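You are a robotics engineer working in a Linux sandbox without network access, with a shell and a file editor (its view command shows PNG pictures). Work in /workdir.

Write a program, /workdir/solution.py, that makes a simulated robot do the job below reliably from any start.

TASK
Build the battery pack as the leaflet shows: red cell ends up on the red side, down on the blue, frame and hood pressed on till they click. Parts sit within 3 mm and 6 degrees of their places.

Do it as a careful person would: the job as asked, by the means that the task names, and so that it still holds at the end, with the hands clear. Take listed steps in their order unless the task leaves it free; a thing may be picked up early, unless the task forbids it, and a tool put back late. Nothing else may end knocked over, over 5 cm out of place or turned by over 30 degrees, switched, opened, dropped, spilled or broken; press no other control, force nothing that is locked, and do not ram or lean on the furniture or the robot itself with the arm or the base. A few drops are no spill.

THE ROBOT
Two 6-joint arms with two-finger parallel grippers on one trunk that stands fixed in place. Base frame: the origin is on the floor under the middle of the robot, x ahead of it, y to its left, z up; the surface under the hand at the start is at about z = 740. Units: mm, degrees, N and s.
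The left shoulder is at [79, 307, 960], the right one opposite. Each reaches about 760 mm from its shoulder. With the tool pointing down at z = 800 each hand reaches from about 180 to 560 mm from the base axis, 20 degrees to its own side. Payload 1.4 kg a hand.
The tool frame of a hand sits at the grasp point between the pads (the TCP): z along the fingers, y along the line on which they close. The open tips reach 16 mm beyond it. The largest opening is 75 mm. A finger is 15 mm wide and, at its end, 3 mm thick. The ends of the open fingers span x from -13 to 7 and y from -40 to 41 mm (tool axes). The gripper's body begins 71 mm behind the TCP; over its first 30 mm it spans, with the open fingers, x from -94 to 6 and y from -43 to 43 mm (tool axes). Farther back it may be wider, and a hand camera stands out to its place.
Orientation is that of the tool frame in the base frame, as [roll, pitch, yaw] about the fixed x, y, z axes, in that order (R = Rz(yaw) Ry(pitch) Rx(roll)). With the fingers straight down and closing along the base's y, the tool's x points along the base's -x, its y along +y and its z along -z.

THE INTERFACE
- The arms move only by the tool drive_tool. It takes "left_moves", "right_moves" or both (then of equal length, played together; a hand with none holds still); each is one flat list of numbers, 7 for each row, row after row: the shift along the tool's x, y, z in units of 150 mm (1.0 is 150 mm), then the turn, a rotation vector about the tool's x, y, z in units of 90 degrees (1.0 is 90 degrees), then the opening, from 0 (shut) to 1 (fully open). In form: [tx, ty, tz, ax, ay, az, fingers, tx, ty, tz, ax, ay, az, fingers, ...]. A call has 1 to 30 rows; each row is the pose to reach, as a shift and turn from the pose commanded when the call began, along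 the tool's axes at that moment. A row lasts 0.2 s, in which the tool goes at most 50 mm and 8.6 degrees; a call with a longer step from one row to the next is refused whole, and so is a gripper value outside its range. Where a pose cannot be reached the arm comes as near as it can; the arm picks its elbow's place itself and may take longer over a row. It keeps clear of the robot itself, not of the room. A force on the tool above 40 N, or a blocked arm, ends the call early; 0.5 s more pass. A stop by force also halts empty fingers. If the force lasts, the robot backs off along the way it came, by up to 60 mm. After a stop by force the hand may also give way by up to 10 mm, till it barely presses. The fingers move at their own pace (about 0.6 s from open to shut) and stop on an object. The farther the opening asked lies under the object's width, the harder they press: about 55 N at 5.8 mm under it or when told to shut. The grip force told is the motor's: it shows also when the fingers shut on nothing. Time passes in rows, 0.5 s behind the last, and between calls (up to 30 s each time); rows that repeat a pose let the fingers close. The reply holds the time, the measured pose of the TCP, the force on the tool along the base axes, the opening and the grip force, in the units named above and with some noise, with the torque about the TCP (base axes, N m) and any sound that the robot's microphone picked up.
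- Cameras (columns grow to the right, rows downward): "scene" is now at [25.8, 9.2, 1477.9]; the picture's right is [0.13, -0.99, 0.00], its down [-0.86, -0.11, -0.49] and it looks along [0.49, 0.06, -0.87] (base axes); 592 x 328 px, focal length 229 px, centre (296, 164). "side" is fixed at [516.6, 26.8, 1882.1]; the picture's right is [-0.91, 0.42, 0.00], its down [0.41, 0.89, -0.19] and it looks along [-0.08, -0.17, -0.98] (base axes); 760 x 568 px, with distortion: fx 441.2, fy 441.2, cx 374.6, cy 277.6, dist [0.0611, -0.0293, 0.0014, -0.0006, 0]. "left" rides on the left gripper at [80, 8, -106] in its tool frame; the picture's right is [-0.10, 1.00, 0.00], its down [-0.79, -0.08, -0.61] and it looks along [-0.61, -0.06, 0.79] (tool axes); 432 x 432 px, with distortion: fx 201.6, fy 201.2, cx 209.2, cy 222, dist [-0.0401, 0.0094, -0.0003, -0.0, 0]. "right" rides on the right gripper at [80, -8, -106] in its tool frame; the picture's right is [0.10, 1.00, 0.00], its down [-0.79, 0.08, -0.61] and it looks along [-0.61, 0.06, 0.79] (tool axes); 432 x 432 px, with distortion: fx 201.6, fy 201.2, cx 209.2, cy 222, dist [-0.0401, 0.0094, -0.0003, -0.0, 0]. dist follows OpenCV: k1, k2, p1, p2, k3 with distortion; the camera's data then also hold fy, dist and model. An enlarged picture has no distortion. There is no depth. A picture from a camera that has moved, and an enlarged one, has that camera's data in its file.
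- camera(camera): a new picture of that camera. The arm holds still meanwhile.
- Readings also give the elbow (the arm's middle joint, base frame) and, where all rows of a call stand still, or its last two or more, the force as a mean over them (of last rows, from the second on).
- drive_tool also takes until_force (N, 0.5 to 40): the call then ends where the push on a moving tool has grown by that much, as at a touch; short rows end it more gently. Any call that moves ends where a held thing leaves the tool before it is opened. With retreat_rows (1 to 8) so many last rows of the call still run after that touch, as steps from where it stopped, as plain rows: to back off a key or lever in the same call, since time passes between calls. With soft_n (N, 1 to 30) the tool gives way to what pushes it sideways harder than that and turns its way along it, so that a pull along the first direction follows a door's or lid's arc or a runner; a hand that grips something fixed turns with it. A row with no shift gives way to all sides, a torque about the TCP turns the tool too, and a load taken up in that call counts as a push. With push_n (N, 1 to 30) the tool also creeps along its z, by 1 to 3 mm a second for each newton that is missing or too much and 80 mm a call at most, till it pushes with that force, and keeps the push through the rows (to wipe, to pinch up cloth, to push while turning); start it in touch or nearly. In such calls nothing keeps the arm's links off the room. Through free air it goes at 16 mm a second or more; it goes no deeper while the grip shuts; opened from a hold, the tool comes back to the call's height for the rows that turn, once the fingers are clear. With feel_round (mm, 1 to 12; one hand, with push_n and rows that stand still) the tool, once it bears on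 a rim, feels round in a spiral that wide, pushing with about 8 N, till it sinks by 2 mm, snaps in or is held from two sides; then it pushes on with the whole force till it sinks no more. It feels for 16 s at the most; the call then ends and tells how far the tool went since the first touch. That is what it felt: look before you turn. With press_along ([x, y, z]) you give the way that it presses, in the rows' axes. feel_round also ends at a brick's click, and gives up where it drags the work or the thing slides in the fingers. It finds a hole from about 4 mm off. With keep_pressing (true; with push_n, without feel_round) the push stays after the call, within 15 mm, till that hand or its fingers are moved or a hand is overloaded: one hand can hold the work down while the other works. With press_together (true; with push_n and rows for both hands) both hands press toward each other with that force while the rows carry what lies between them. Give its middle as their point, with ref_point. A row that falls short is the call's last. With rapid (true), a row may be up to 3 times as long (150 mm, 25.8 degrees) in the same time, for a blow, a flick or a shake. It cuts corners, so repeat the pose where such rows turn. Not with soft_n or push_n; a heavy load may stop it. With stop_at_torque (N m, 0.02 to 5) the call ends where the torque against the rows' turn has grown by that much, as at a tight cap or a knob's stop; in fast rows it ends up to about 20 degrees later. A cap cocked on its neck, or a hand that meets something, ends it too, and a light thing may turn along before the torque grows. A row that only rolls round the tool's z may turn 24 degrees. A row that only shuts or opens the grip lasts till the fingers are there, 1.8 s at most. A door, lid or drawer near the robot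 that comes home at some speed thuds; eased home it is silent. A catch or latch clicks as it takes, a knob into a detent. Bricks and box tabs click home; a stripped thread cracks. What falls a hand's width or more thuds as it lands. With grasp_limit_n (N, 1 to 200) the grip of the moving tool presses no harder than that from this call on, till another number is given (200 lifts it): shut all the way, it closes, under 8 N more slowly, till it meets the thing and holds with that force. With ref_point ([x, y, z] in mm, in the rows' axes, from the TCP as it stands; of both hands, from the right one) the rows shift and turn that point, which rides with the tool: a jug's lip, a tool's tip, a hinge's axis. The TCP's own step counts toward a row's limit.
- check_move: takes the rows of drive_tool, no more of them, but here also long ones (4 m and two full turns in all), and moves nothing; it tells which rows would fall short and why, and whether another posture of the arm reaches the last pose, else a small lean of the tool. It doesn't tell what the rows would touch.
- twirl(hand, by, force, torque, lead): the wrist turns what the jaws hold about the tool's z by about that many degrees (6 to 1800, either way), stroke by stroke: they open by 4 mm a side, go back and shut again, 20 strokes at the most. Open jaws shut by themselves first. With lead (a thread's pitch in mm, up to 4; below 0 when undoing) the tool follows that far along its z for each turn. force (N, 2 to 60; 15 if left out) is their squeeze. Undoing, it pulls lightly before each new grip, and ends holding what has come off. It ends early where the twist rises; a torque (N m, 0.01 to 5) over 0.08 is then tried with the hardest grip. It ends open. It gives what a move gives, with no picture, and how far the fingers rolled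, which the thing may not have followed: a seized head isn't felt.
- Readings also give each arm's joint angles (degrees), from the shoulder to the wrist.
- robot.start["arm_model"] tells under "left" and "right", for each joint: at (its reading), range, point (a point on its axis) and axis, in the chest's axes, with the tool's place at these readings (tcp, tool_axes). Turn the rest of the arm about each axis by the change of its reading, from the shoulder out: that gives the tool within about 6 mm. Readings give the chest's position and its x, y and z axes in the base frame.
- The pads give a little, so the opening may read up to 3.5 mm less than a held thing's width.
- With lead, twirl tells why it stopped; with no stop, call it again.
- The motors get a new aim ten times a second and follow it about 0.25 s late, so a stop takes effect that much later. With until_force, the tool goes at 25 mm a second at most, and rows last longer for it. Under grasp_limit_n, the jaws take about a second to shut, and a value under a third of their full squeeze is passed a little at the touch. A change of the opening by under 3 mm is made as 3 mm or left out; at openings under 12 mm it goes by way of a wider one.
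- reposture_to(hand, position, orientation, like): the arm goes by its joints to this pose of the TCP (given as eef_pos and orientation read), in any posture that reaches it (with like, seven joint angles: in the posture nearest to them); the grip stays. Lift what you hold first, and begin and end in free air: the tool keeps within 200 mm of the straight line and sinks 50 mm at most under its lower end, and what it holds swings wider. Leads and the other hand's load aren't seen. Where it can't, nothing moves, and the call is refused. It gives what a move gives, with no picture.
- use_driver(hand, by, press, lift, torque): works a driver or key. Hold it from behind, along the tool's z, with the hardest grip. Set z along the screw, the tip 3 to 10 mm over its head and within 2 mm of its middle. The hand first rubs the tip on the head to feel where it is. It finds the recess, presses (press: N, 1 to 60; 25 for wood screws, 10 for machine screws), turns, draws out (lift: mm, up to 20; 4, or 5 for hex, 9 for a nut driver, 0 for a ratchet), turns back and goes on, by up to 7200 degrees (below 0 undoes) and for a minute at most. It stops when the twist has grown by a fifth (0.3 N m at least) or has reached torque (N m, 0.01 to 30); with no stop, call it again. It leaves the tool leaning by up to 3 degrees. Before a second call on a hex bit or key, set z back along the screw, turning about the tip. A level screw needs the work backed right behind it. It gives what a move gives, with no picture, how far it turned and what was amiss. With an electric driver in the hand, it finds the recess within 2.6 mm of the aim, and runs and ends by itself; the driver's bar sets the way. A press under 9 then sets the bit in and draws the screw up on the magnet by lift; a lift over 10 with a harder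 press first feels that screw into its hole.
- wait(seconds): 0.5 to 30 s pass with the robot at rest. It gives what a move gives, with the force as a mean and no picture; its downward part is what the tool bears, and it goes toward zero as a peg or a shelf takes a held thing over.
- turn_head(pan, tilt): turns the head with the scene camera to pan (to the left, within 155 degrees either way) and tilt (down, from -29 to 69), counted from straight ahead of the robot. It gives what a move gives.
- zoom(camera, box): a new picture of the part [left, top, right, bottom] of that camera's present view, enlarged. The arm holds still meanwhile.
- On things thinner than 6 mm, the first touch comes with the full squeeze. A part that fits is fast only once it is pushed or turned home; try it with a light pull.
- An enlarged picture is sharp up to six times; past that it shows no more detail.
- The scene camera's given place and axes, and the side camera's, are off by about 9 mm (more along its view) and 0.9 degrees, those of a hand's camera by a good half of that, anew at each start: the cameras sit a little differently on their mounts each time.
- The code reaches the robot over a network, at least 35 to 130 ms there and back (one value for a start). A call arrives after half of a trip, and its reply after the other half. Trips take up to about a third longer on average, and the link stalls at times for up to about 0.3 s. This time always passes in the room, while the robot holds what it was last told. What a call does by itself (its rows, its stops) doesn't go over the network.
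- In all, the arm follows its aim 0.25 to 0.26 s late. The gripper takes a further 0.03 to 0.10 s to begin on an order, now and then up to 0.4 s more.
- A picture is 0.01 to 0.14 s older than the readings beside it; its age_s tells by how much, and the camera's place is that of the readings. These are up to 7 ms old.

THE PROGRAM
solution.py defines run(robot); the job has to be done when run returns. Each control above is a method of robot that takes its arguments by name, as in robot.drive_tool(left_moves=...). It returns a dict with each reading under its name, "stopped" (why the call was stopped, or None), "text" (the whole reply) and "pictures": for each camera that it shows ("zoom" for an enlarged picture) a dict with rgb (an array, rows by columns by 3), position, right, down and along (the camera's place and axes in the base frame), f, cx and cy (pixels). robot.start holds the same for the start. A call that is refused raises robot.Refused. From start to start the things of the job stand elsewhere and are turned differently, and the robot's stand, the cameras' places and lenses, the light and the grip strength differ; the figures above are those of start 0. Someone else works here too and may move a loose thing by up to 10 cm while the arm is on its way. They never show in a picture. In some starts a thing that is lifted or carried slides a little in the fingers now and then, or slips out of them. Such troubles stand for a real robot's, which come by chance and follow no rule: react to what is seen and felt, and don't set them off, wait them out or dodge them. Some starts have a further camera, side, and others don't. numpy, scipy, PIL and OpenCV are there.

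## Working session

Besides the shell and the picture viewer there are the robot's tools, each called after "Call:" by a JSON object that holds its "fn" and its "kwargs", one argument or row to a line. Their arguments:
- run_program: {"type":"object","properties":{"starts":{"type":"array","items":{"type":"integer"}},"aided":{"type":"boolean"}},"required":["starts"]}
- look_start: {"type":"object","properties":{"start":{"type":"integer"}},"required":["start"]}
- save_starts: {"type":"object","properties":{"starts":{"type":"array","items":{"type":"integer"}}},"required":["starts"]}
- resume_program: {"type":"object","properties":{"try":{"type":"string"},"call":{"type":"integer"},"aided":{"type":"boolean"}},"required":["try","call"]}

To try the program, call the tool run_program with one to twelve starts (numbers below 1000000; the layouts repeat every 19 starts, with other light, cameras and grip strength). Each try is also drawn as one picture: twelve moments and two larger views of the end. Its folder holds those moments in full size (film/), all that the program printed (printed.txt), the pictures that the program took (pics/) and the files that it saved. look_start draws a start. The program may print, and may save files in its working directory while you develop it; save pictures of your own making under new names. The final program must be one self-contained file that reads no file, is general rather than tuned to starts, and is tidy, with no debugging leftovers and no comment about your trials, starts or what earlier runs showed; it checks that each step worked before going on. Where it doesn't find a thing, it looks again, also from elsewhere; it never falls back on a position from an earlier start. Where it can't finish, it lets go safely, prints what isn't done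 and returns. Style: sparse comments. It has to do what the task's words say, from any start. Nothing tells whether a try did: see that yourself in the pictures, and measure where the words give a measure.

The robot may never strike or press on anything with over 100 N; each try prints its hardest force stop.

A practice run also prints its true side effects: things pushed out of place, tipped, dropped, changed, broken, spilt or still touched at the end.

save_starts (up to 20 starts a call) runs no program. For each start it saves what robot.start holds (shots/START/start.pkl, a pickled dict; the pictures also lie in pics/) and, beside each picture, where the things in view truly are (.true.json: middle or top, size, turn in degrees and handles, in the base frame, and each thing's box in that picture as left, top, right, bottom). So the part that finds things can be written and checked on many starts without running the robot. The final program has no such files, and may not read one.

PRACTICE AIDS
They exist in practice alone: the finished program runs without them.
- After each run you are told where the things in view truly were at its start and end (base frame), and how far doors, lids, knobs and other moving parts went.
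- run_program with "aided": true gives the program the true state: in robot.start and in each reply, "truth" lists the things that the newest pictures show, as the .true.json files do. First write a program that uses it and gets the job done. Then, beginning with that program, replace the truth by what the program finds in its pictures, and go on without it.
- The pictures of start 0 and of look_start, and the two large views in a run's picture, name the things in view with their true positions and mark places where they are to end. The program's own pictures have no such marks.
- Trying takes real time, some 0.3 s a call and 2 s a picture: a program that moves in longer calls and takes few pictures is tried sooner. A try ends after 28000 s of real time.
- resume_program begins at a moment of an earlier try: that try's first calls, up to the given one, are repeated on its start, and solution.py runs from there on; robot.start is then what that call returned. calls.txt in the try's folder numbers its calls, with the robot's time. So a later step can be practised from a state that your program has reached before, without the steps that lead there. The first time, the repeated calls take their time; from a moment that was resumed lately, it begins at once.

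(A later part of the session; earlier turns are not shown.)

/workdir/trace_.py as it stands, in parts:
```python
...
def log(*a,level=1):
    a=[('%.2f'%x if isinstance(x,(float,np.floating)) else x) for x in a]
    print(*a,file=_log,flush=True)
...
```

View /tmp/a.jpg

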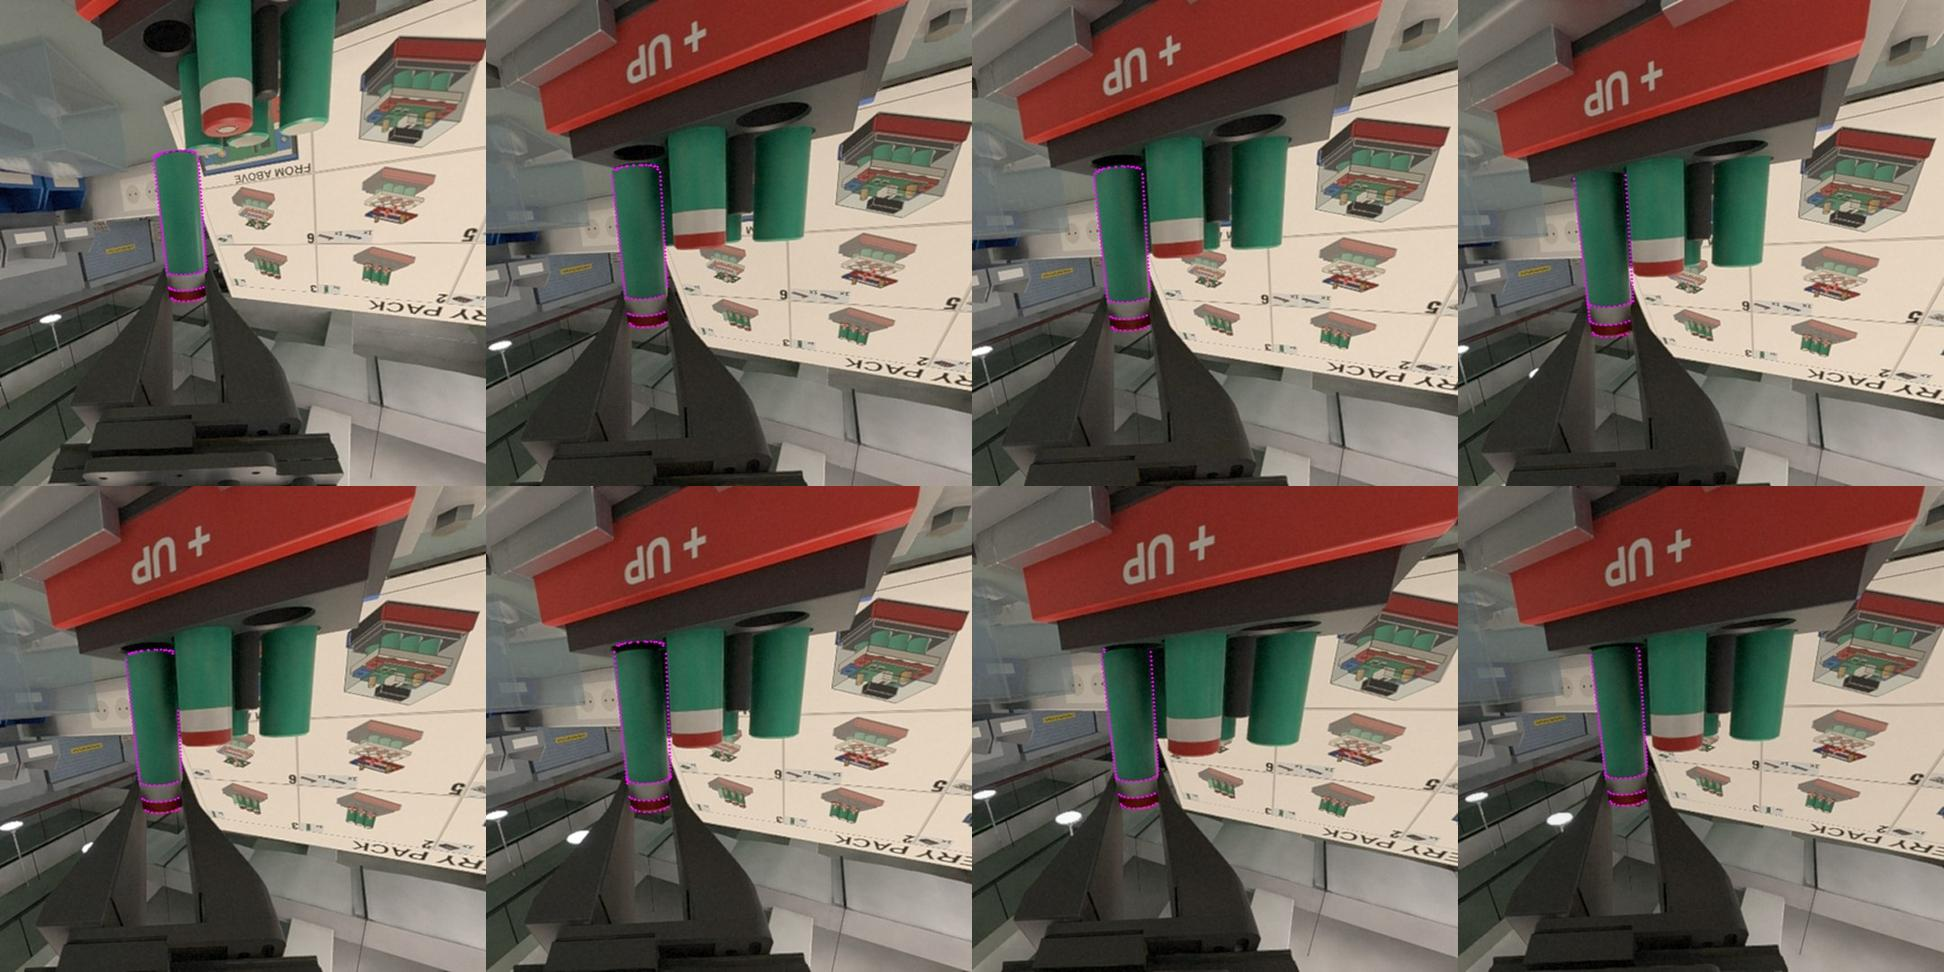

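```bash
cd /workdir; cat parts.py survey.py; grep -h "  handle" runs/03[2-8]_*/log.txt | awk '{printf "%.2f/%.2f ", substr($3,2), $4}'
```

```text
from vis import *  #dev

# Part frames: x across, y along, z up from the underside. The pack's frame lies on the bench, blue side at +x.
POCKETS = [(x, y) for x in (-13, 13) for y in (-26, 0, 26)]
PINS = [(x, y) for x in (-13, 13) for y in (-44, 44)]
STUD = 24.
CELLS, BARS, FLAT = ('plus', 'minus'), ('red', 'blue'), ('frame', 'red', 'blue', 'board')


def circle(x, y, r, zs, n=12):
    return np.array([(x + r * np.cos(a), y + r * np.sin(a), z) for z in zs for a in np.arange(n) * 2 * np.pi / n])


def border(x, y, z):
    return np.r_[grid((-x, x), np.linspace(-y, y, 9), z), grid(np.linspace(-x, x, 5), (-y, y), z)]


def base_shape():
    s = Shape()
    s.box(-54.1, 54.1, -84.2, 84.2, 0, 10, 't', 6)
    s.box(-34.9, -28.5, -56, 56, 14.2, 33.8)
    s.box(28.5, 34.9, -56, 56, 14.2, 33.8, 'tv')
    s.box(-28.5, 28.5, -55, 55, 10, 33, '')
    s.box(-28.4, 28.4, -50, 50, 33.8, 43.7, 'tv')
    for x, y in POCKETS:
        s.ring(x, y, 43.7, 10.9, 18)
    for k in (-1, 1):
        s.rod(0, 13 * k, 5, 43.7, 71)
        s.ring(0, 13 * k, 72, 4.4, 10)
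        s.line((-43.5, 64.5 * k, 19.5), (43.5, 64.5 * k, 19.5), 6)
        s.box(-43.5, 43.5, 57 * k, 64.5 * k, 10, 19.5, '')
        for j in (-1, 1):
            s.box(36 * k, 43.5 * k, 16 * j, 64.5 * j, 10, 19.5, '')
            s.box(39 * k, 49 * k, 69 * j, 79 * j, 10, 14, '')
            s.line((43.5 * k, 16 * j, 19.5), (43.5 * k, 64.5 * j, 19.5), 6)
    s.paint('black', .5, grid(range(-24, 25, 8), range(-45, 46, 9), 44))
    s.paint('red', .5, grid((-34, -31), range(-52, 53, 8), 33.8))
    s.paint('red', -.3, border(47, 70, 12))
    return s


def cell_shape(red_up):
    s = Shape()
    red, plain, way = (70, 0, 1) if red_up else (0, 70, -1)
    s.rod(0, 0, 10.55, 1, 69)
    for z, r, n in ((.1, 9.9, 24), (0, 8.7, 16), (55.7, 10.55, 28), (63.9, 10.55, 28), (69.9, 9.8, 24), (70, 4.6, 10)):
        s.ring(0, 0, plain + way * z, r, n)
    body, cap = circle(0, 0, 8, plain + way * np.arange(12, 48, 5)), circle(0, 0, 9, [red - 3 * way])
    s.paint('green', .7 if red_up else 1., body, body * (1, 1, 0) / 8)
    s.paint('green', -.2, circle(0, 0, 5, [plain]), (0, 0, -way))
    s.paint('red', -.7, circle(0, 0, 7.5, [plain]), (0, 0, -way))
    if red_up:
        s.paint('red', .3, cap, cap * (1, 1, 0) / 9)
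        s.paint('red', .2, circle(0, 0, 7.5, [red]))
    return s


def lying_cell_colours():
    s, sides = Shape(), np.array([(-.77, -.64, 0), (-1, 0, 0), (-.77, .64, 0)])
    for colour, weight, zs in (('green', .5, range(4, 53, 6)), ('white', .2, (58, 61)), ('red', .3, (66, 68))):
        s.paint(colour, weight, [10.3 * side + (0, 0, z) for z in zs for side in sides], np.tile(sides, (len(zs), 1)))
    s.paint('green', -.25, grid(0, (-19, 19), range(4, 70, 9)), (-1, 0, 0))
    return s


def frame_shape():
    s = Shape()
    s.box(-28.5, 28.5, -50, 50, 0, 12)
    for x, y in POCKETS:
        s.ring(x, y, 12, 12.3, 20)
    for x, y in PINS:
        s.rod(x, y, 2, 12, 18)
        s.ring(x, y, 19, 1.2, 6)
    s.paint('white', 1, np.r_[border(26, 47, 12), grid(0, (-40, -13, 13, 40), 12)])
    s.paint('white', -.5, border(39, 60, 6))
    s.paint('white', -.5, [(x, y, 6) for x, y in POCKETS])
    return s


def bar_shape(colour, r):
    s = Shape()
    s.box(-10, 10, -49.5, 49.5, 0, 8)
    s.rect(-4.1, 4.1, -35.6, 35.6, 8)
    for y in (-44, 44):
        s.ring(0, y, 8, 2.9, 10)
    s.rod(0, STUD, r, 8, 26.5)
    s.ring(0, STUD, 28, r - 1.5, 14)
    s.ring(0, STUD, 26.5, r, 14)
    s.paint(colour, 1, border(7.5, 47, 8))
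    s.paint(colour, -.7, border(18, 58, 4))
    s.paint('yellow', .15, [(0, STUD, z) for z in (16, 20, 24, 28)])
    return s


def fallen_bar_colours(colour, up):
    s, ys = Shape(), np.linspace(-46, 46, 11)
    s.paint(colour, .9, np.r_[grid(10 * up, ys, 4), grid(6.5 * up, ys, (0, 8))], (up, 0, 0))
    s.paint(colour, -.7, np.r_[grid(0, ys, (-15, 23)), grid(5 * up, (-58, 58), 4)], (up, 0, 0))
    s.paint('yellow', .25, grid(2 * up, STUD, (18, 22, 26)), (up, 0, 0))
    return s


def board_shape():
    s = Shape()
    s.box(-24, 24, -36, 36, 0, 3)
    s.box(-10.9, 10.9, -6.8, 6.8, 3, 18.8, gap=2)
    s.rect(-8, 8, -4, 4, 18.8, 2)
    for x, y, r, colour in ((-13, STUD, 7.5, 'red'), (13, -STUD, 6, 'blue')):
        s.ring(x, y, 3, r, 16)
        s.ring(x, y, 3, r + 2.9, 20)
        s.paint(colour, .2, circle(x, y, r + 1.5, [3]))
    s.paint('green', .7, border(22, 34, 3))
    s.paint('green', -.6, border(30, 42, 2))
    s.paint('white', .1, border(9.5, 5.5, 18.8))
    return s


def handle_shape():
    s = Shape()
    s.box(-5.3, 5.3, -21.8, 21.8, 83, 99, gap=2)
    return s


def hood_shape():
    s = handle_shape()
    s.box(-32.5, 32.5, -54, 54, 0, 83, gap=3)
    for k in (-1, 1):
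        s.paint('clear', .4, grid(31 * k, np.linspace(-50, 50, 7), np.linspace(4, 79, 5)), (k, 0, 0))
        s.paint('clear', .2, grid(np.linspace(-29, 29, 5), 52 * k, np.linspace(4, 79, 5)), (0, k, 0))
    s.paint('black', .2, grid(0, range(-16, 17, 4), 98))
    s.paint('black', -.2, grid(0, range(-16, 17, 4), -15), (0, 0, -1))
    return s


def holder_shape():
    s = Shape()
    s.box(-50, 50, -75, 75, 0, 22, gap=4)
    s.paint('yellow', 1, np.r_[border(47, 72, 22), border(8, 65, 22)])
    s.paint('yellow', -.7, border(66, 90, 11))
    return s


def finger_section(z):
    """Back edge (x) and thickness of a finger at this z of the tool."""
    return np.interp(z, (-60, -18.7, 16), (-72, -36.8, -5.2)), np.interp(z, (-60, -31.7, -11.4, 16), (25, 15.8, 7.5, 2.9))


def finger_outline(width):
    s = Shape()
    flank = [(5.4, 3.06, 14.5), (5.6, 7.48, -11.35), (5.8, 15.78, -31.66)]
    inner = [(4.2, 3.95, -36.66), (7.1, .18, 3.34), (5.3, 0, 16), (-5.2, 0, 16), (-17.2, 0, 3.34), (-36.8, 1.25, -18.66)]
    for k in (-1, 1):
        for chain, gap in ((flank, 2), (inner, 2.5), ([(5.3, 0, 16), (5.3, 2, 16)], .4)):
            chain = (np.array(chain) + (0, width / 2, 0)) * (1, k, 1)
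            for a, b in zip(chain, chain[1:]):
                s.line(a, b, gap)
    return s


def gripper_shape(width, whole=False):
    s = Shape()
    s.box(-94, 8, -60, 60, -100, -58, '')
    if whole:
        s.box(-90, 2, -46, 46, -260, -100, '')
        s.box(0, 105, -28, 28, -128, -84, '')
    levels = (16.5, 12, 7, 1, -6, -13, -21, -30, -40, -50, -60)
    for z1, z0 in zip(levels, levels[1:]):
        back, thick = finger_section(z0)
        for k in (-1, 1):
            s.box(back, 7, k * width / 2, k * (width / 2 + thick), z0, z1, '')
    return s


SHAPES = dict(base=base_shape(), plus=cell_shape(True), minus=cell_shape(False), frame=frame_shape(),
              red=bar_shape('red', 6), blue=bar_shape('blue', 4.5), board=board_shape(), hood=hood_shape(),
              holder=holder_shape())
HANDLE = handle_shape()
NAMES = dict(plus='cell with its red end up', minus='cell with its red end down', frame='frame', red='red bus bar',
             blue='blue bus bar', board='circuit board', hood='hood')
SEATS = ([('minus', shift(13, y, 14)) for y in (0, -26, 26)] + [('plus', shift(-13, y, 14)) for y in (0, -26, 26)] +
         [('frame', shift(0, 0, 72)), ('blue', pose(rz(180), (13, 0, 84))), ('red', shift(-13, 0, 84)),
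          ('board', shift(0, 0, 92)), ('hood', shift(0, 0, 34))])
UPRIGHT, CELL_LYING, HOOD_LYING = pose(), pose(ry(90), (-35, 0, 10.5)), pose(ry(90), (-41.5, 0, 32.5))
HOOD_ON_END, BAR_FALLEN = pose(rx(90), (0, 41.5, 54)), {up: pose(ry(-90 * up), (4 * up, 0, 10)) for up in (-1, 1)}


def symmetries(kind):
    return np.array([pose(rz(a)) for a in range(0, 360, 10 if kind in CELLS else 180 if kind in ('frame', 'hood') else 360)])


class Thing:
    def __init__(self, kind, T, shape=None):
        self.kind, self.T, self.shape = kind, T, shape or SHAPES[kind]
        self.rough = T  # where the head camera saw it; None once a hand camera has
        self.middle = np.mean(self.shape.bounds(), 0)

    @property
    def centre(self):
        return apply(self.T, self.middle)

    def is_like(self, other):
        return self.kind == other.kind and norm(self.centre - other.centre) < 15 and self.T[:3, 2] @ other.T[:3, 2] > .9

    def reversed(self):
        """The same cell, taken for one of the other row."""
        return Thing(CELLS[self.kind == CELLS[0]], self.T @ pose(rx(180), (0, 0, 70)))
from parts import *  #dev


def stitch(full, tiles):
    """One large picture from enlarged parts of the head camera's view."""
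    f = tiles[0]['f']
    k = f / full['f']
    size = tuple(np.round(np.array(full['rgb'].shape[1::-1]) * k).astype(int))
    coarse = cv2.resize(full['rgb'], size, interpolation=cv2.INTER_LINEAR).astype(np.float32)
    out, cx, cy = coarse.copy(), full['cx'] * k, full['cy'] * k
    for tile in tiles:
        s = f / tile['f']
        M = np.array([[s, 0, cx - tile['cx'] * s], [0, s, cy - tile['cy'] * s]])
        part = cv2.warpAffine(tile['rgb'].astype(np.float32), M, size, borderValue=(-1e4,) * 3)
        ok = part[..., 0] >= 0
        out[ok] = part[ok] * np.median((coarse[ok] + 1) / (part[ok] + 1), axis=0)
    return dict(full, rgb=np.clip(out, 0, 255).astype(np.uint8), f=f, cx=cx, cy=cy)


def spread_out(spots, yaws, rest):
    poses = np.tile([pose(rz(a), (0, 0, TABLE)) @ rest for a in yaws], (len(spots), 1, 1, 1))
    poses[..., :2, 3] += np.asarray(spots)[:, None]
    return poses.reshape(-1, 4, 4)


def loose(T, along, yaw, firm=.3, tilt=.3):
    """Spread of a pose that may slide and turn on the bench, in the thing's own axes."""
    up = np.abs(T[2, :3]) > .7
    return np.r_[np.where(up, firm, along), np.where(up, yaw, tilt)]


def family(kind):
    return 'cell' if kind in CELLS else kind


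class Survey:
    """What one picture shows on the bench."""
    STEP = 4.
    # kind, way of resting, colour, height of that colour, size, turns to try, least score, colours if not the shape's
    SOUGHT = [('holder', UPRIGHT, 'yellow', 22, 90, range(0, 180, 4), .55),
              ('frame', UPRIGHT, 'white', 12, 60, range(0, 180, 4), .5),
              ('board', UPRIGHT, 'green', 3, 50, range(0, 360, 6), .45),
              ('red', UPRIGHT, 'red', 8, 50, range(0, 360, 4), .55),
              ('blue', UPRIGHT, 'blue', 8, 50, range(0, 360, 4), .55),
              ('hood', HOOD_LYING, 'clear', 32, 70, range(0, 360, 10), .5),
              ('hood', UPRIGHT, 'clear', 42, 70, range(0, 180, 10), .5),
              ('hood', HOOD_ON_END, 'clear', 54, 70, range(0, 360, 10), .5),
              ('plus', UPRIGHT, 'green', 30, 20, [0], .55),
              ('minus', UPRIGHT, 'green', 45, 20, [0], .5),
              ('plus', CELL_LYING, 'green', 12, 30, range(0, 360, 10), .55, lying_cell_colours())]
    SOUGHT += [(kind, rest, kind, 16, 40, range(0, 360, 4), .55, fallen_bar_colours(kind, up))
               for kind in BARS for up, rest in BAR_FALLEN.items()]

    def __init__(self, view, bench=None):
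        self.view, self.eye = view, inv(view.cam)
        xs, ys = np.arange(130, 900, self.STEP), np.arange(-800, 820, self.STEP)
        self.xy = grid(xs, ys, 0)[:, :2].reshape(len(xs), -1, 2)
        middle = (np.abs(self.xy - (400, 0)) < (170, 400)).all(2) & (self.plan(view.level, 0) > 0)
        self.maps = view.colours(np.median(self.plan(view.img, 0)[middle], axis=0))
        self.bench = bench
        if bench is None:
            self.find_bench()

    def find_bench(self):
        bare = cv2.morphologyEx((self.plan(self.maps['bench'], 0) > .5).astype(np.uint8), cv2.MORPH_OPEN, np.ones((5, 5)))
        label = cv2.connectedComponents(bare, connectivity=4)[1]
        largest = label == np.bincount(label[label > 0]).argmax()
        self.walls = self.find_leaflet() + self.find_bins()
        hull = cv2.convexHull(cv2.findNonZero(largest.astype(np.uint8)))
        self.bench = cv2.fillConvexPoly(np.zeros_like(bare), hull, 1) > 0
        for wall in self.walls:
            self.bench &= ~self.covered(wall, 0)

    def plan(self, img, z):
        """The picture as a plan of the level z over the bench."""
        uv = self.view.pixel(apply(self.eye, np.dstack([self.xy, np.full(self.xy.shape[:2], TABLE + z)])))
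        return (self.view.sample(img, uv).T * self.view.inside(uv, 0).T).T

    def covered(self, thing, z):
        X = np.c_[self.xy.reshape(-1, 2), np.full(self.xy[..., 0].size, TABLE + z)]
        eye = self.view.cam[:3, 3]
        beyond = eye + (X - eye) * (eye[2] - TABLE + 9) / (eye[2] - TABLE - z)
        back = inv(thing.T)
        return thing.shape.hides(apply(back, eye), apply(back, beyond), 2).reshape(self.xy.shape[:2])

    def blobs(self, colour, least):
        mask = cv2.morphologyEx((self.plan(self.maps[colour], 0) > .4).astype(np.uint8), cv2.MORPH_CLOSE, np.ones((3, 3)))
        n, label, stats, _ = cv2.connectedComponentsWithStats(mask)
        return [self.xy[label == i] for i in range(1, n) if stats[i, 4] * self.STEP ** 2 > least]

    def find_leaflet(self):
        found = [b for b in self.blobs('white', 7000) if b[:, 0].max() > 880 and abs(b[:, 1].mean()) < 450]
        if not found:
            return []
        blob = max(found, key=len)
        foot = np.array([(blob[blob[:, 1] == y, 0].min(), y) for y in np.unique(blob[:, 1])])
        slope, x0 = max(((s, x - s * y) for s in np.arange(-.3, .3, .01) for x, y in foot[::6]),
                        key=lambda line: (np.abs(foot[:, 0] - line[0] * foot[:, 1] - line[1]) < 5).sum())
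        ys = foot[np.abs(foot[:, 0] - slope * foot[:, 1] - x0) < 7, 1]
        middle, half = (ys.min() + ys.max()) / 2, max(np.ptp(ys) / 2, 420 - np.ptp(ys) / 2) + 4
        s = Shape()
        s.box(0, 200, -half, half, -10, 300, '')
        return [Thing('wall', pose(rz(-np.arctan(slope) / DEG) @ ry(24), (x0 + slope * middle, middle, TABLE)), s)]

    def find_bins(self):
        walls = []
        for side in (-1, 1):
            found = [b for b in self.blobs('blue', 4000) if side * b[:, 1].mean() > 250]
            if found:
                blob = np.vstack(found)
                x, y = np.percentile(blob[:, 0], .5) - 4, side * (np.percentile(side * blob[:, 1], 1) - 4)
                s = Shape()
                for back, top in ((0, 85), (20, 175), (120, 240)):
                    s.box(0, 500, side * back, side * 350, 0, top, '')
                walls.append(Thing('wall', shift(x, y, TABLE), s))
        return walls

    def search(self, taken, kind, rest, colour, height, size, yaws, least, colours=None):
        """The best places for one way that a part can rest, each with its score."""
        colours, k = colours or SHAPES[kind], int(size / self.STEP) | 1
        level = self.plan(self.maps[colour], height)
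        dense = cv2.blur(level, (k, k)) * self.bench * (cv2.blur(level, (31, 31)) < (.4 if kind in CELLS else 2))
        for other in taken:
            if other.kind not in ('holder', 'hood'):
                dense = dense * ~self.covered(Thing(other.kind, other.T, other.shape.above(20 * (other.kind == 'base'))), height)
        peak = (dense > .08) & (dense > (.35 if kind in CELLS else .75) * cv2.dilate(dense, np.ones((k, k))))
        spots = self.xy[peak][np.argsort(-dense[peak])[:1500]]
        if not len(spots):
            return []
        poses, found = spread_out(spots, yaws, rest), []
        score = np.concatenate([painted(self.view, self.maps, colours, self.eye @ poses[i:i + 4000])
                                for i in range(0, len(poses), 4000)])
        spots, turn = np.repeat(spots, len(yaws), 0), np.arange(len(score)) % len(yaws)
        for _ in range(12 if kind in CELLS else 1):
            if score.max() < least:
                break
            near = norm(spots - spots[score.argmax()]) < size * .7
            for sector in [turn // 3 == j for j in range(len(yaws) // 3)] if kind == 'hood' else [True]:
                T = poses[np.where(near & sector, score, -1).argmax()]
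                found.append(self.fit(kind, T, colours))
                found += [self.fit(kind, perch, colours, bonus) for perch, bonus in self.perches(Thing(kind, T), taken)]
            score[near] = -1
        return found

    def perches(self, thing, supports):
        """Where else along its line of sight a thing may rest: on the holder, the hood or the base's plate."""
        ray = self.view.cam[:3, 3] - thing.centre
        for support in supports:
            top = 10 if support.kind == 'base' else apply(support.T, support.shape.corners())[:, 2].max() - TABLE
            pocket = support.kind == 'holder' and thing.kind in CELLS and lean(thing.T) < 45
            step = ray * (4 if pocket else top) / ray[2]
            under = apply(inv(support.T), np.r_[(thing.centre + step)[:2], TABLE + top - 1])
            if support.kind in ('holder', 'hood', 'base') and support.shape.distance(under) <= 0:
                yield shift(*step) @ thing.T, .1 * (support.kind != 'hood')

    def fit(self, kind, rest, colours, bonus=0):
        shape, T = SHAPES[kind], self.eye @ rest
        T = slide(self.view, shape, [T], 14 if kind == 'hood' else 6)
        ray = apply(self.view.cam, T[:3, 3]) - self.view.cam[:3, 3]
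        T = self.eye @ pose(rest[:3, :3], self.view.cam[:3, 3] + ray * (rest[2, 3] - self.view.cam[2, 3]) / ray[2])
        T, quality, _ = refine(self.view, shape, T, loose(rest, 6, 6), reach=(6, 4, 3))
        thing = Thing(kind, self.view.cam @ T)
        thing.note = (quality, painted(self.view, self.maps, colours, T[None])[0])  #dev
        score = quality + min(1, painted(self.view, self.maps, colours, T[None])[0]) + bonus
        return score * (quality > (.45 if kind in CELLS else .25)), thing

    def find_base(self):
        found = self.search([], 'base', UPRIGHT, 'black', 44, 60, range(-180, 180, 6), .6)
        return found[0][1] if found and found[0][0] > 1 else None

    def find_parts(self, kinds, taken, refuted=(), least=1.1):
        """The listed things, as far as they are seen beside those already taken."""
        self.all = []  #dev
        found = []
        for group in ({'holder'}, {'hood'}, {'cell', *FLAT}):
            wanted, chosen = [family(kind) for kind in kinds if family(kind) in group], []
            candidates = [(score - .15 * sum(thing.is_like(t) for t in refuted), thing)
                          for how in self.SOUGHT if family(how[0]) in wanted for score, thing in self.search(taken + found, *how)]
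            self.all += candidates  #dev
            for score, thing in sorted(candidates, key=lambda c: -c[0]):
                if score > max(least, 1.2 * (thing.kind in CELLS)) and family(thing.kind) in wanted:
                    if not any(self.overlap(thing, rival) for rival in chosen):
                        wanted.remove(family(thing.kind))
                        chosen.append(thing)
            found += chosen
        return found

    def overlap(self, thing, other):
        back, eye = inv(other.T), self.view.cam[:3, 3]
        return other.shape.hides(apply(back, eye), apply(back, [eye + (thing.centre - eye) * 1.2]), 0)[0]
0.69/0.40 0.40/0.17 0.64/0.40 0.68/0.40 0.69/0.40 0.73/0.09 0.40/0.03 0.69/0.40 0.74/0.40 0.40/0.00 0.40/0.27 0.40/0.00 0.40/0.09 0.62/0.40 0.67/0.40 0.73/0.40 0.40/0.28 0.40/0.18 0.40/0.19 0.40/0.18 0.75/0.00 0.40/0.13 0.76/0.59 0.80/0.40 0.66/0.40 0.61/0.40 0.87/0.02 0.75/0.40 0.40/0.00 0.40/0.24 0.79/0.02 0.40/0.45 0.40/0.38 
```

```bash
cd /workdir; cat > wq.py <<'E'
import sys,glob,re
for r in sys.argv[1:]:
  for f in sorted(glob.glob(f'runs/{r}_*/log.txt')):
    out=[];arm=None;ins=None
    for l in open(f):
        w=l.split()
        if l.startswith('TAKE'): arm=w[2][0]; ins=None
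        if l.startswith('INSERT') and w[1] not in('plus','minus'): ins=w[1]; out.append([ins,[],[]])
        if l.startswith(('PRESS','TROUBLE')): ins=None
        if ins and w[0]=='see' and w[3]==ins: out[-1][1+(w[2]!=arm)].append(float(w[5]))
    print(f.split('/')[1][4:], ' | '.join('%s %s w %s'%(k[:2],'%.2f-%.2f'%(min(a),max(a)) if a else '-', '%.2f-%.2f'%(min(b),max(b)) if b else '-') for k,a,b in out).replace('0.','.'))
E
python3 wq.py 032 034 038; cat trace_.py
```

```text
start33 fr .65-.71 w .71-.74 | bl .70-.76 w .73-.78 | re .76-.78 w .77-.78 | bo .73-.74 w .73-.77 | ho .66-.72 w .65-.72
start34 fr .68-.69 w .64-.67 | bl .73-.76 w .66-.74 | re .74-.76 w .71-.76 | bo .73-.76 w .62-.67 | ho .70-.78 w .54-.67
start35 fr .64-.71 w .67-.72 | bl .77-.80 w .70-.74 | re .67-.74 w .60-.70 | bo .70-.74 w .67-.68 | ho .59-.75 w .44-.64
start36 fr .57-.75 w .69-.77 | bl .77-.80 w .75-.78 | re .71-.75 w .72-.75 | bo .67-.74 w .68-.74 | ho .67-.77 w .58-.65
start37 fr .65-.75 w .56-.67 | bl .72-.75 w .61-.69 | re .68-.71 w .70-.73 | bo .71-.77 w .62-.73 | ho .67-.76 w .56-.65
start39 fr .70-.72 w .70-.73 | bl .64-.68 w .72-.78 | re .69-.71 w .70-.72 | bo .65-.71 w .69-.72 | ho .64-.68 w .54-.75
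start44 fr .68-.75 w .60-.68 | bl .69-.73 w .75-.80 | re .77-.78 w .73-.77 | bo .74-.78 w .70-.74 | ho .68-.73 w .57-.66
start49 fr .71-.75 w .71-.75 | bl .73-.76 w .74-.77
start45 
start46 
start47 
start50 
start51 
start52 fr .70-.73 w .65-.70 | bl .75-.78 w .66-.72
start53 fr .69-.70 w .23-.23 | fr .64-.65 w .36-.43 | fr .63-.69 w .69-.71 | bl .73-.77 w .72-.76 | re .69-.73 w .76-.80 | bo .69-.72 w .64-.69 | ho .68-.77 w .58-.65
start54 fr .69-.72 w .61-.72 | bl .70-.74 w .76-.79
start144 fr .72-.76 w .73-.77 | bl .72-.76 w .76-.78 | re .75-.76 w .70-.78 | bo .73-.76 w .68-.76 | ho .67-.74 w .46-.60
start58 fr .67-.71 w .71-.75 | bl .71-.73 w .74-.77 | re .67-.73 w .72-.77 | bo .73-.74 w .67-.74 | ho .67-.73 w .50-.60
start59 fr .67-.71 w .69-.71 | bl .74-.77 w .74-.76 | re .72-.74 w .73-.77 | bo .66-.68 w .68-.72 | ho .59-.70 w .53-.62
start60 fr .72-.74 w .64-.65 | bl .72-.77 w .69-.75 | re .73-.77 w .63-.73 | bo .72-.74 w .64-.67 | ho .68-.77 w .59-.67
start62 fr .65-.69 w .68-.72 | bl .68-.74 w .70-.78 | re .72-.75 w .77-.80 | bo .72-.77 w .65-.69 | ho .66-.73 w .55-.74
start64 fr .69-.73 w .63-.67 | bl .66-.71 w .72-.75 | re .72-.75 w .73-.76 | bo .70-.75 w .62-.71 | ho .68-.73 w .63-.72
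start65 fr .68-.75 w .58-.63 | bl .74-.78 w .71-.77 | re .74-.77 w .65-.67 | bo .76-.79 w .62-.69 | ho .72-.79 w .63-.75
start66 fr .70-.74 w .71-.74 | bl .72-.75 w .75-.77 | re .75-.78 w .77-.80 | bo .72-.75 w .67-.72 | ho .72-.80 w .61-.68
start67 fr .71-.72 w .62-.69 | bl .76-.78 w .74-.76 | re .72-.75 w .72-.78 | bo .71-.72 w .68-.70 | ho .65-.69 w .49-.60
start69 fr .68-.70 w .62-.68 | bl .78-.79 w .76-.79 | re .74-.77 w .74-.76 | bo .69-.71 w .64-.72 | ho .66-.75 w .58-.70
start70 fr .64-.67 w .66-.71 | bl .67-.72 w .76-.79 | re .71-.73 w .76-.79 | bo .70-.71 w .69-.77 | ho - w -
start76 fr .54-.71 w .19-.30
import numpy as np,os,pickle,time
from dev import draw
from PIL import Image
_log=open('log.txt','w');_n=[0];T0=time.time();now=[0]
def log(*a,level=1):
    a=[('%.2f'%x if isinstance(x,(float,np.floating)) else x) for x in a]
    print(*a,file=_log,flush=True)
def snap(tag,view,items):
    _n[0]+=1;os.makedirs('s',exist_ok=True);Image.fromarray(draw(view,items,1.25)).save('s/%03d_%s.jpg'%(_n[0],tag),quality=88);return _n[0]
def truths(r):
    t=r.get('truth',[]);t=t.get('things',t) if isinstance(t,dict) else t
    return [(x['name'].split()[-2][:4],[round(c) for c in x['centre']],round(x.get('tilt',0)),round(x['yaw'])) for x in t if x['name']!='thing']
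KNOWN=('time_s','left_','right_','chest','head ','right joints','left joints','stops so far')
def extra(r):
    now[0]=r['time_s']
    for l in r['text'].split('\n'):
        if l and not l.startswith(KNOWN): log('  TEXT',r['time_s'],l[:300])
```

```bash
cd /workdir; python3 - <<'E'
import glob,re,numpy as np,collections
D=collections.defaultdict(list)
for f in sorted(glob.glob('runs/03[248]_*/log.txt')):
    for l in open(f):
        if l.startswith('  seated'):
            w=l.replace('[',' ').replace(']',' ').split()
            D[w[2]].append([float(x) for x in w[3:10]]+[f[5:16],w[1]])
for k,v in D.items():
    a=np.array([r[:7] for r in v],float); good=np.array(['38_start76' not in r[7] or k!='frame' for r in v])
    a=a[good]; print(k,len(a),'q',np.percentile(a[:,0],[0,2,10,50]).round(2),'xy',np.percentile(np.hypot(a[:,1],a[:,2]),[50,98,100]).round(1),'z',np.percentile(a[:,3],[0,10,50,90,100]).round(1),'tilt',np.percentile(np.hypot(a[:,4],a[:,5]),[50,98,100]).round(1),'yaw',np.abs(a[:,6]).max())
    print('   low',[(r[0],r[7],r[8]) for r in v if r[0]<.5 and '38_start76' not in r[7]][:8])
print([r[:7] for r in D['frame'] if '38_start76' in r[7]][:8])
E
./lg 034_start53 "INSERT frame" | head -42 | grep -v "base q"
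```

```text
minus 84 q [0.62 0.67 0.73 0.76] xy [1.7 4.  4.4] z [-1.3 -0.8 -0.2  0.2  0.7] tilt [0.7 1.9 2.3] yaw 0.0
   low []
plus 84 q [0.69 0.7  0.74 0.8 ] xy [0.7 2.6 4.5] z [-0.4 -0.2  0.3  0.7  1.2] tilt [0.6 1.2 1.9] yaw 0.01
   low []
frame 46 q [0.63 0.64 0.7  0.74] xy [0.8 2.1 2.2] z [-1.1 -0.8  0.5  1.3  1.4] tilt [0.3 0.6 0.6] yaw 0.88
   low []
blue 22 q [0.66 0.66 0.68 0.7 ] xy [0.7 1.7 2.1] z [-1.  -0.3 -0.   0.1  0.6] tilt [0.4 0.9 1. ] yaw 0.72
   low []
red 19 q [0.64 0.64 0.66 0.72] xy [0.5 1.1 1.1] z [-0.2 -0.1  0.2  0.6  0.8] tilt [0.5 1.  1.1] yaw 0.54
   low []
board 19 q [0.62 0.62 0.65 0.7 ] xy [1.3 2.9 2.9] z [-1.2 -1.  -0.4  0.3  0.6] tilt [0.5 1.  1. ] yaw 1.17
   low []
hood 37 q [0.52 0.55 0.58 0.65] xy [1.1 2.6 2.7] z [-1.3 -0.6  0.5  1.7  2.4] tilt [0.6 1.  1. ] yaw 1.43
   low []
[[0.26, -2.63, -1.6, -0.35, -0.44, -0.82, 0.32], [0.21, 1.5, -2.34, -2.98, -0.89, 0.15, -1.04], [0.45, -8.7, 2.87, 8.51, -1.44, 2.25, 3.67], [0.26, -0.9, 1.22, 10.4, 1.4, -2.15, 1.52], [0.23, -3.84, -2.21, 1.9, -0.55, -1.94, 2.94], [0.33, -8.3, 2.29, 4.55, -0.12, 2.43, 2.61], [0.35, -0.11, -4.05, 1.23, -2.59, 0.96, 0.97], [0.69, -14.4, 8.73, 11.2, -0.28, 0.09, 4.45]]
INSERT frame q [23.55 65.67 49.86 20.79 -27.8 -25.27] [493.4]
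WATCH [-91.73 205.69 232.38 1. ] [-10.11 45.97 52.05 55.06 33.82 48.17]
 see 141 r frame q 0.70 moved [-0.06 -0.08 -0.6 0.42 -0.36 0.25]
 see 143 l frame q 0.23 moved [2.04 -0.05 -0.83 -2.66 -0.37 1.14]
 see 145 r frame q 0.69 moved [0.06 -0.1 -0.28 0.02 -0.41 0.06]
 see 147 l frame q 0.23 moved [2.33 2.69 -1.55 -0.82 -2.94 -0.09]
TROUBLE the base is not seen [509.5]
 see 148 r frame q 0.72 moved [0.21 0.6 -0.56 0.6 -0.23 -0.21]
 push 1 moved [-0.56 -0.13 -0.08] clicks 0
 down [-0.82 -3.17 1.5 -0.8 0.52 -0.01] 2.70
 see 149 r frame q 0.77 moved [-1.12 1.63 -0.32 0.02 1.14 0.26]
 truth 4 [('pack', [617, 34, 789], 0, -116), ('pack', [617, 60, 789], 0, -166), ('pack', [617, 85, 789], 0, 34), ('pack', [643, 33, 789], 180, -138), ('pack', [643, 85, 7
survey [('blue', [388, -87, 753], 0), ('holder', [510, 346, 751], 0), ('board', [486, 134, 749], 0), ('red', [403, -355, 753], 0), ('frame', [553, -81, 749], 0), ('hood',
TAKE frame left final q [-26.83 62.5 71.39 0.73 28.11 25.04] cost 3.78 [558.1]
 see 150 l frame q 0.74 moved [-1.62 -6.74 7.18 -5.46 0.19 4.27]
 see 151 l frame q 0.75 moved [-0.04 -2.02 1.06 -2.52 -0.7 0.07]
 servo [0.39 0.83 3.33] 1.01
 see 152 l frame q 0.74 moved [0.54 -1.04 -0.88 -1.65 -0.71 0.13]
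 servo [1.33 0.31 -0.48] 0.71
 gripped 2.70 4
 see 153 l frame q 0.73 moved [0.87 -0.14 -0.1 0.81 0.66 0.64]
INSERT frame q [-19.6 42.42 90.55 -5.3 -3.46 -3.66] [589.7]
WATCH [-103.75 -211.68 215.15 1. ] [20.95 46.91 55.55 37.72 -29.86 -35.77]
 GATE 81.13
 see 156 l frame q 0.65 moved [-0.1 -0.23 -0.83 0.57 1.04 0.46]
 see 158 r frame q 0.36 moved [4.16 -14.62 4.99 -1.87 -3.52 -5.66]
 GATE 79.97
 see 160 l frame q 0.64 moved [0.07 -0.27 -0.32 0.06 0.64 0.21]
 see 162 r frame q 0.43 moved [7.98 -6.27 0.97 -1.57 -3.63 -2.94]
TROUBLE the base is not seen [604.7]
 see 163 l frame q 0.69 moved [-0.1 0.01 0.51 -0.58 0.1 0.23]
 push 1 moved [-1.06 0.55 -1.32] clicks 0
```

```bash
cd /workdir; cat ed.py; cat kin.py | sed -n 1,75p
```

```text
def sub(fn,a,b,cnt=1):
    s=open('/workdir/'+fn).read()
    assert a in s,(fn,a)
    open('/workdir/'+fn,'w').write(s.replace(a,b,cnt))
def between(fn,a,b,new):
    s=open('/workdir/'+fn).read();i=s.index(a);j=s.index(b,i) if b else len(s)
    open('/workdir/'+fn,'w').write(s[:i]+new+s[j:])
"""Builds the battery pack: cells, frame, bus bars, board and hood, each guided home by a hand camera."""
import re

import cv2
import numpy as np
from scipy.linalg import block_diag
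from scipy.spatial.transform import Rotation

DEG = np.pi / 180
TABLE = 740.
JOINT_LOW = np.array([-140, -88, 2, -88, -80, -118])
JOINT_HIGH = np.array([140, 118, 175, 88, 80, 118])
STIFFNESS = np.array([80, 80, 80, 10, 10, 10]) * 1000 * DEG ** 2  # N mm for a degree squared
WRIST = np.array([44, 0, 166.3])
LINK_RADII = [50, 50, 50, 50, 36, 36]


def rx(a):
    c, s = np.cos(a * DEG), np.sin(a * DEG)
    return np.array([[1, 0, 0], [0, c, -s], [0, s, c]])


def ry(a):
    c, s = np.cos(a * DEG), np.sin(a * DEG)
    return np.array([[c, 0, s], [0, 1, 0], [-s, 0, c]])


def rz(a):
    c, s = np.cos(a * DEG), np.sin(a * DEG)
    return np.array([[c, -s, 0], [s, c, 0], [0, 0, 1]])


def pose(R=None, p=(0, 0, 0)):
    T = np.eye(4)
    if R is not None:
        T[:3, :3] = R
    T[:3, 3] = p
    return T


def shift(x, y, z):
    return pose(None, (x, y, z))


def inv(T):
    return pose(T[:3, :3].T, -T[:3, :3].T @ T[:3, 3])


def twist(v):
    return pose(Rotation.from_rotvec(np.array(v[3:], float), degrees=True).as_matrix(), v[:3])


def untwist(T):
    return np.r_[T[:3, 3], Rotation.from_matrix(T[:3, :3]).as_rotvec(degrees=True)]


def apply(T, P):
    return np.asarray(P, float) @ T[:3, :3].T + T[:3, 3]


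def norm(v):
    return np.linalg.norm(v, axis=-1)


def lean(T):
    return np.arccos(np.clip(T[2, 2], -1, 1)) / DEG


def grid(xs, ys, zs):
    return np.array(np.meshgrid(xs, ys, zs, indexing='ij'), float).reshape(3, -1).T


def tool(azimuth, tilt, roll=0):
    """Fingers down, then tilted outward toward the azimuth."""
    return rz(azimuth) @ ry(180 - tilt) @ rz(roll)
```

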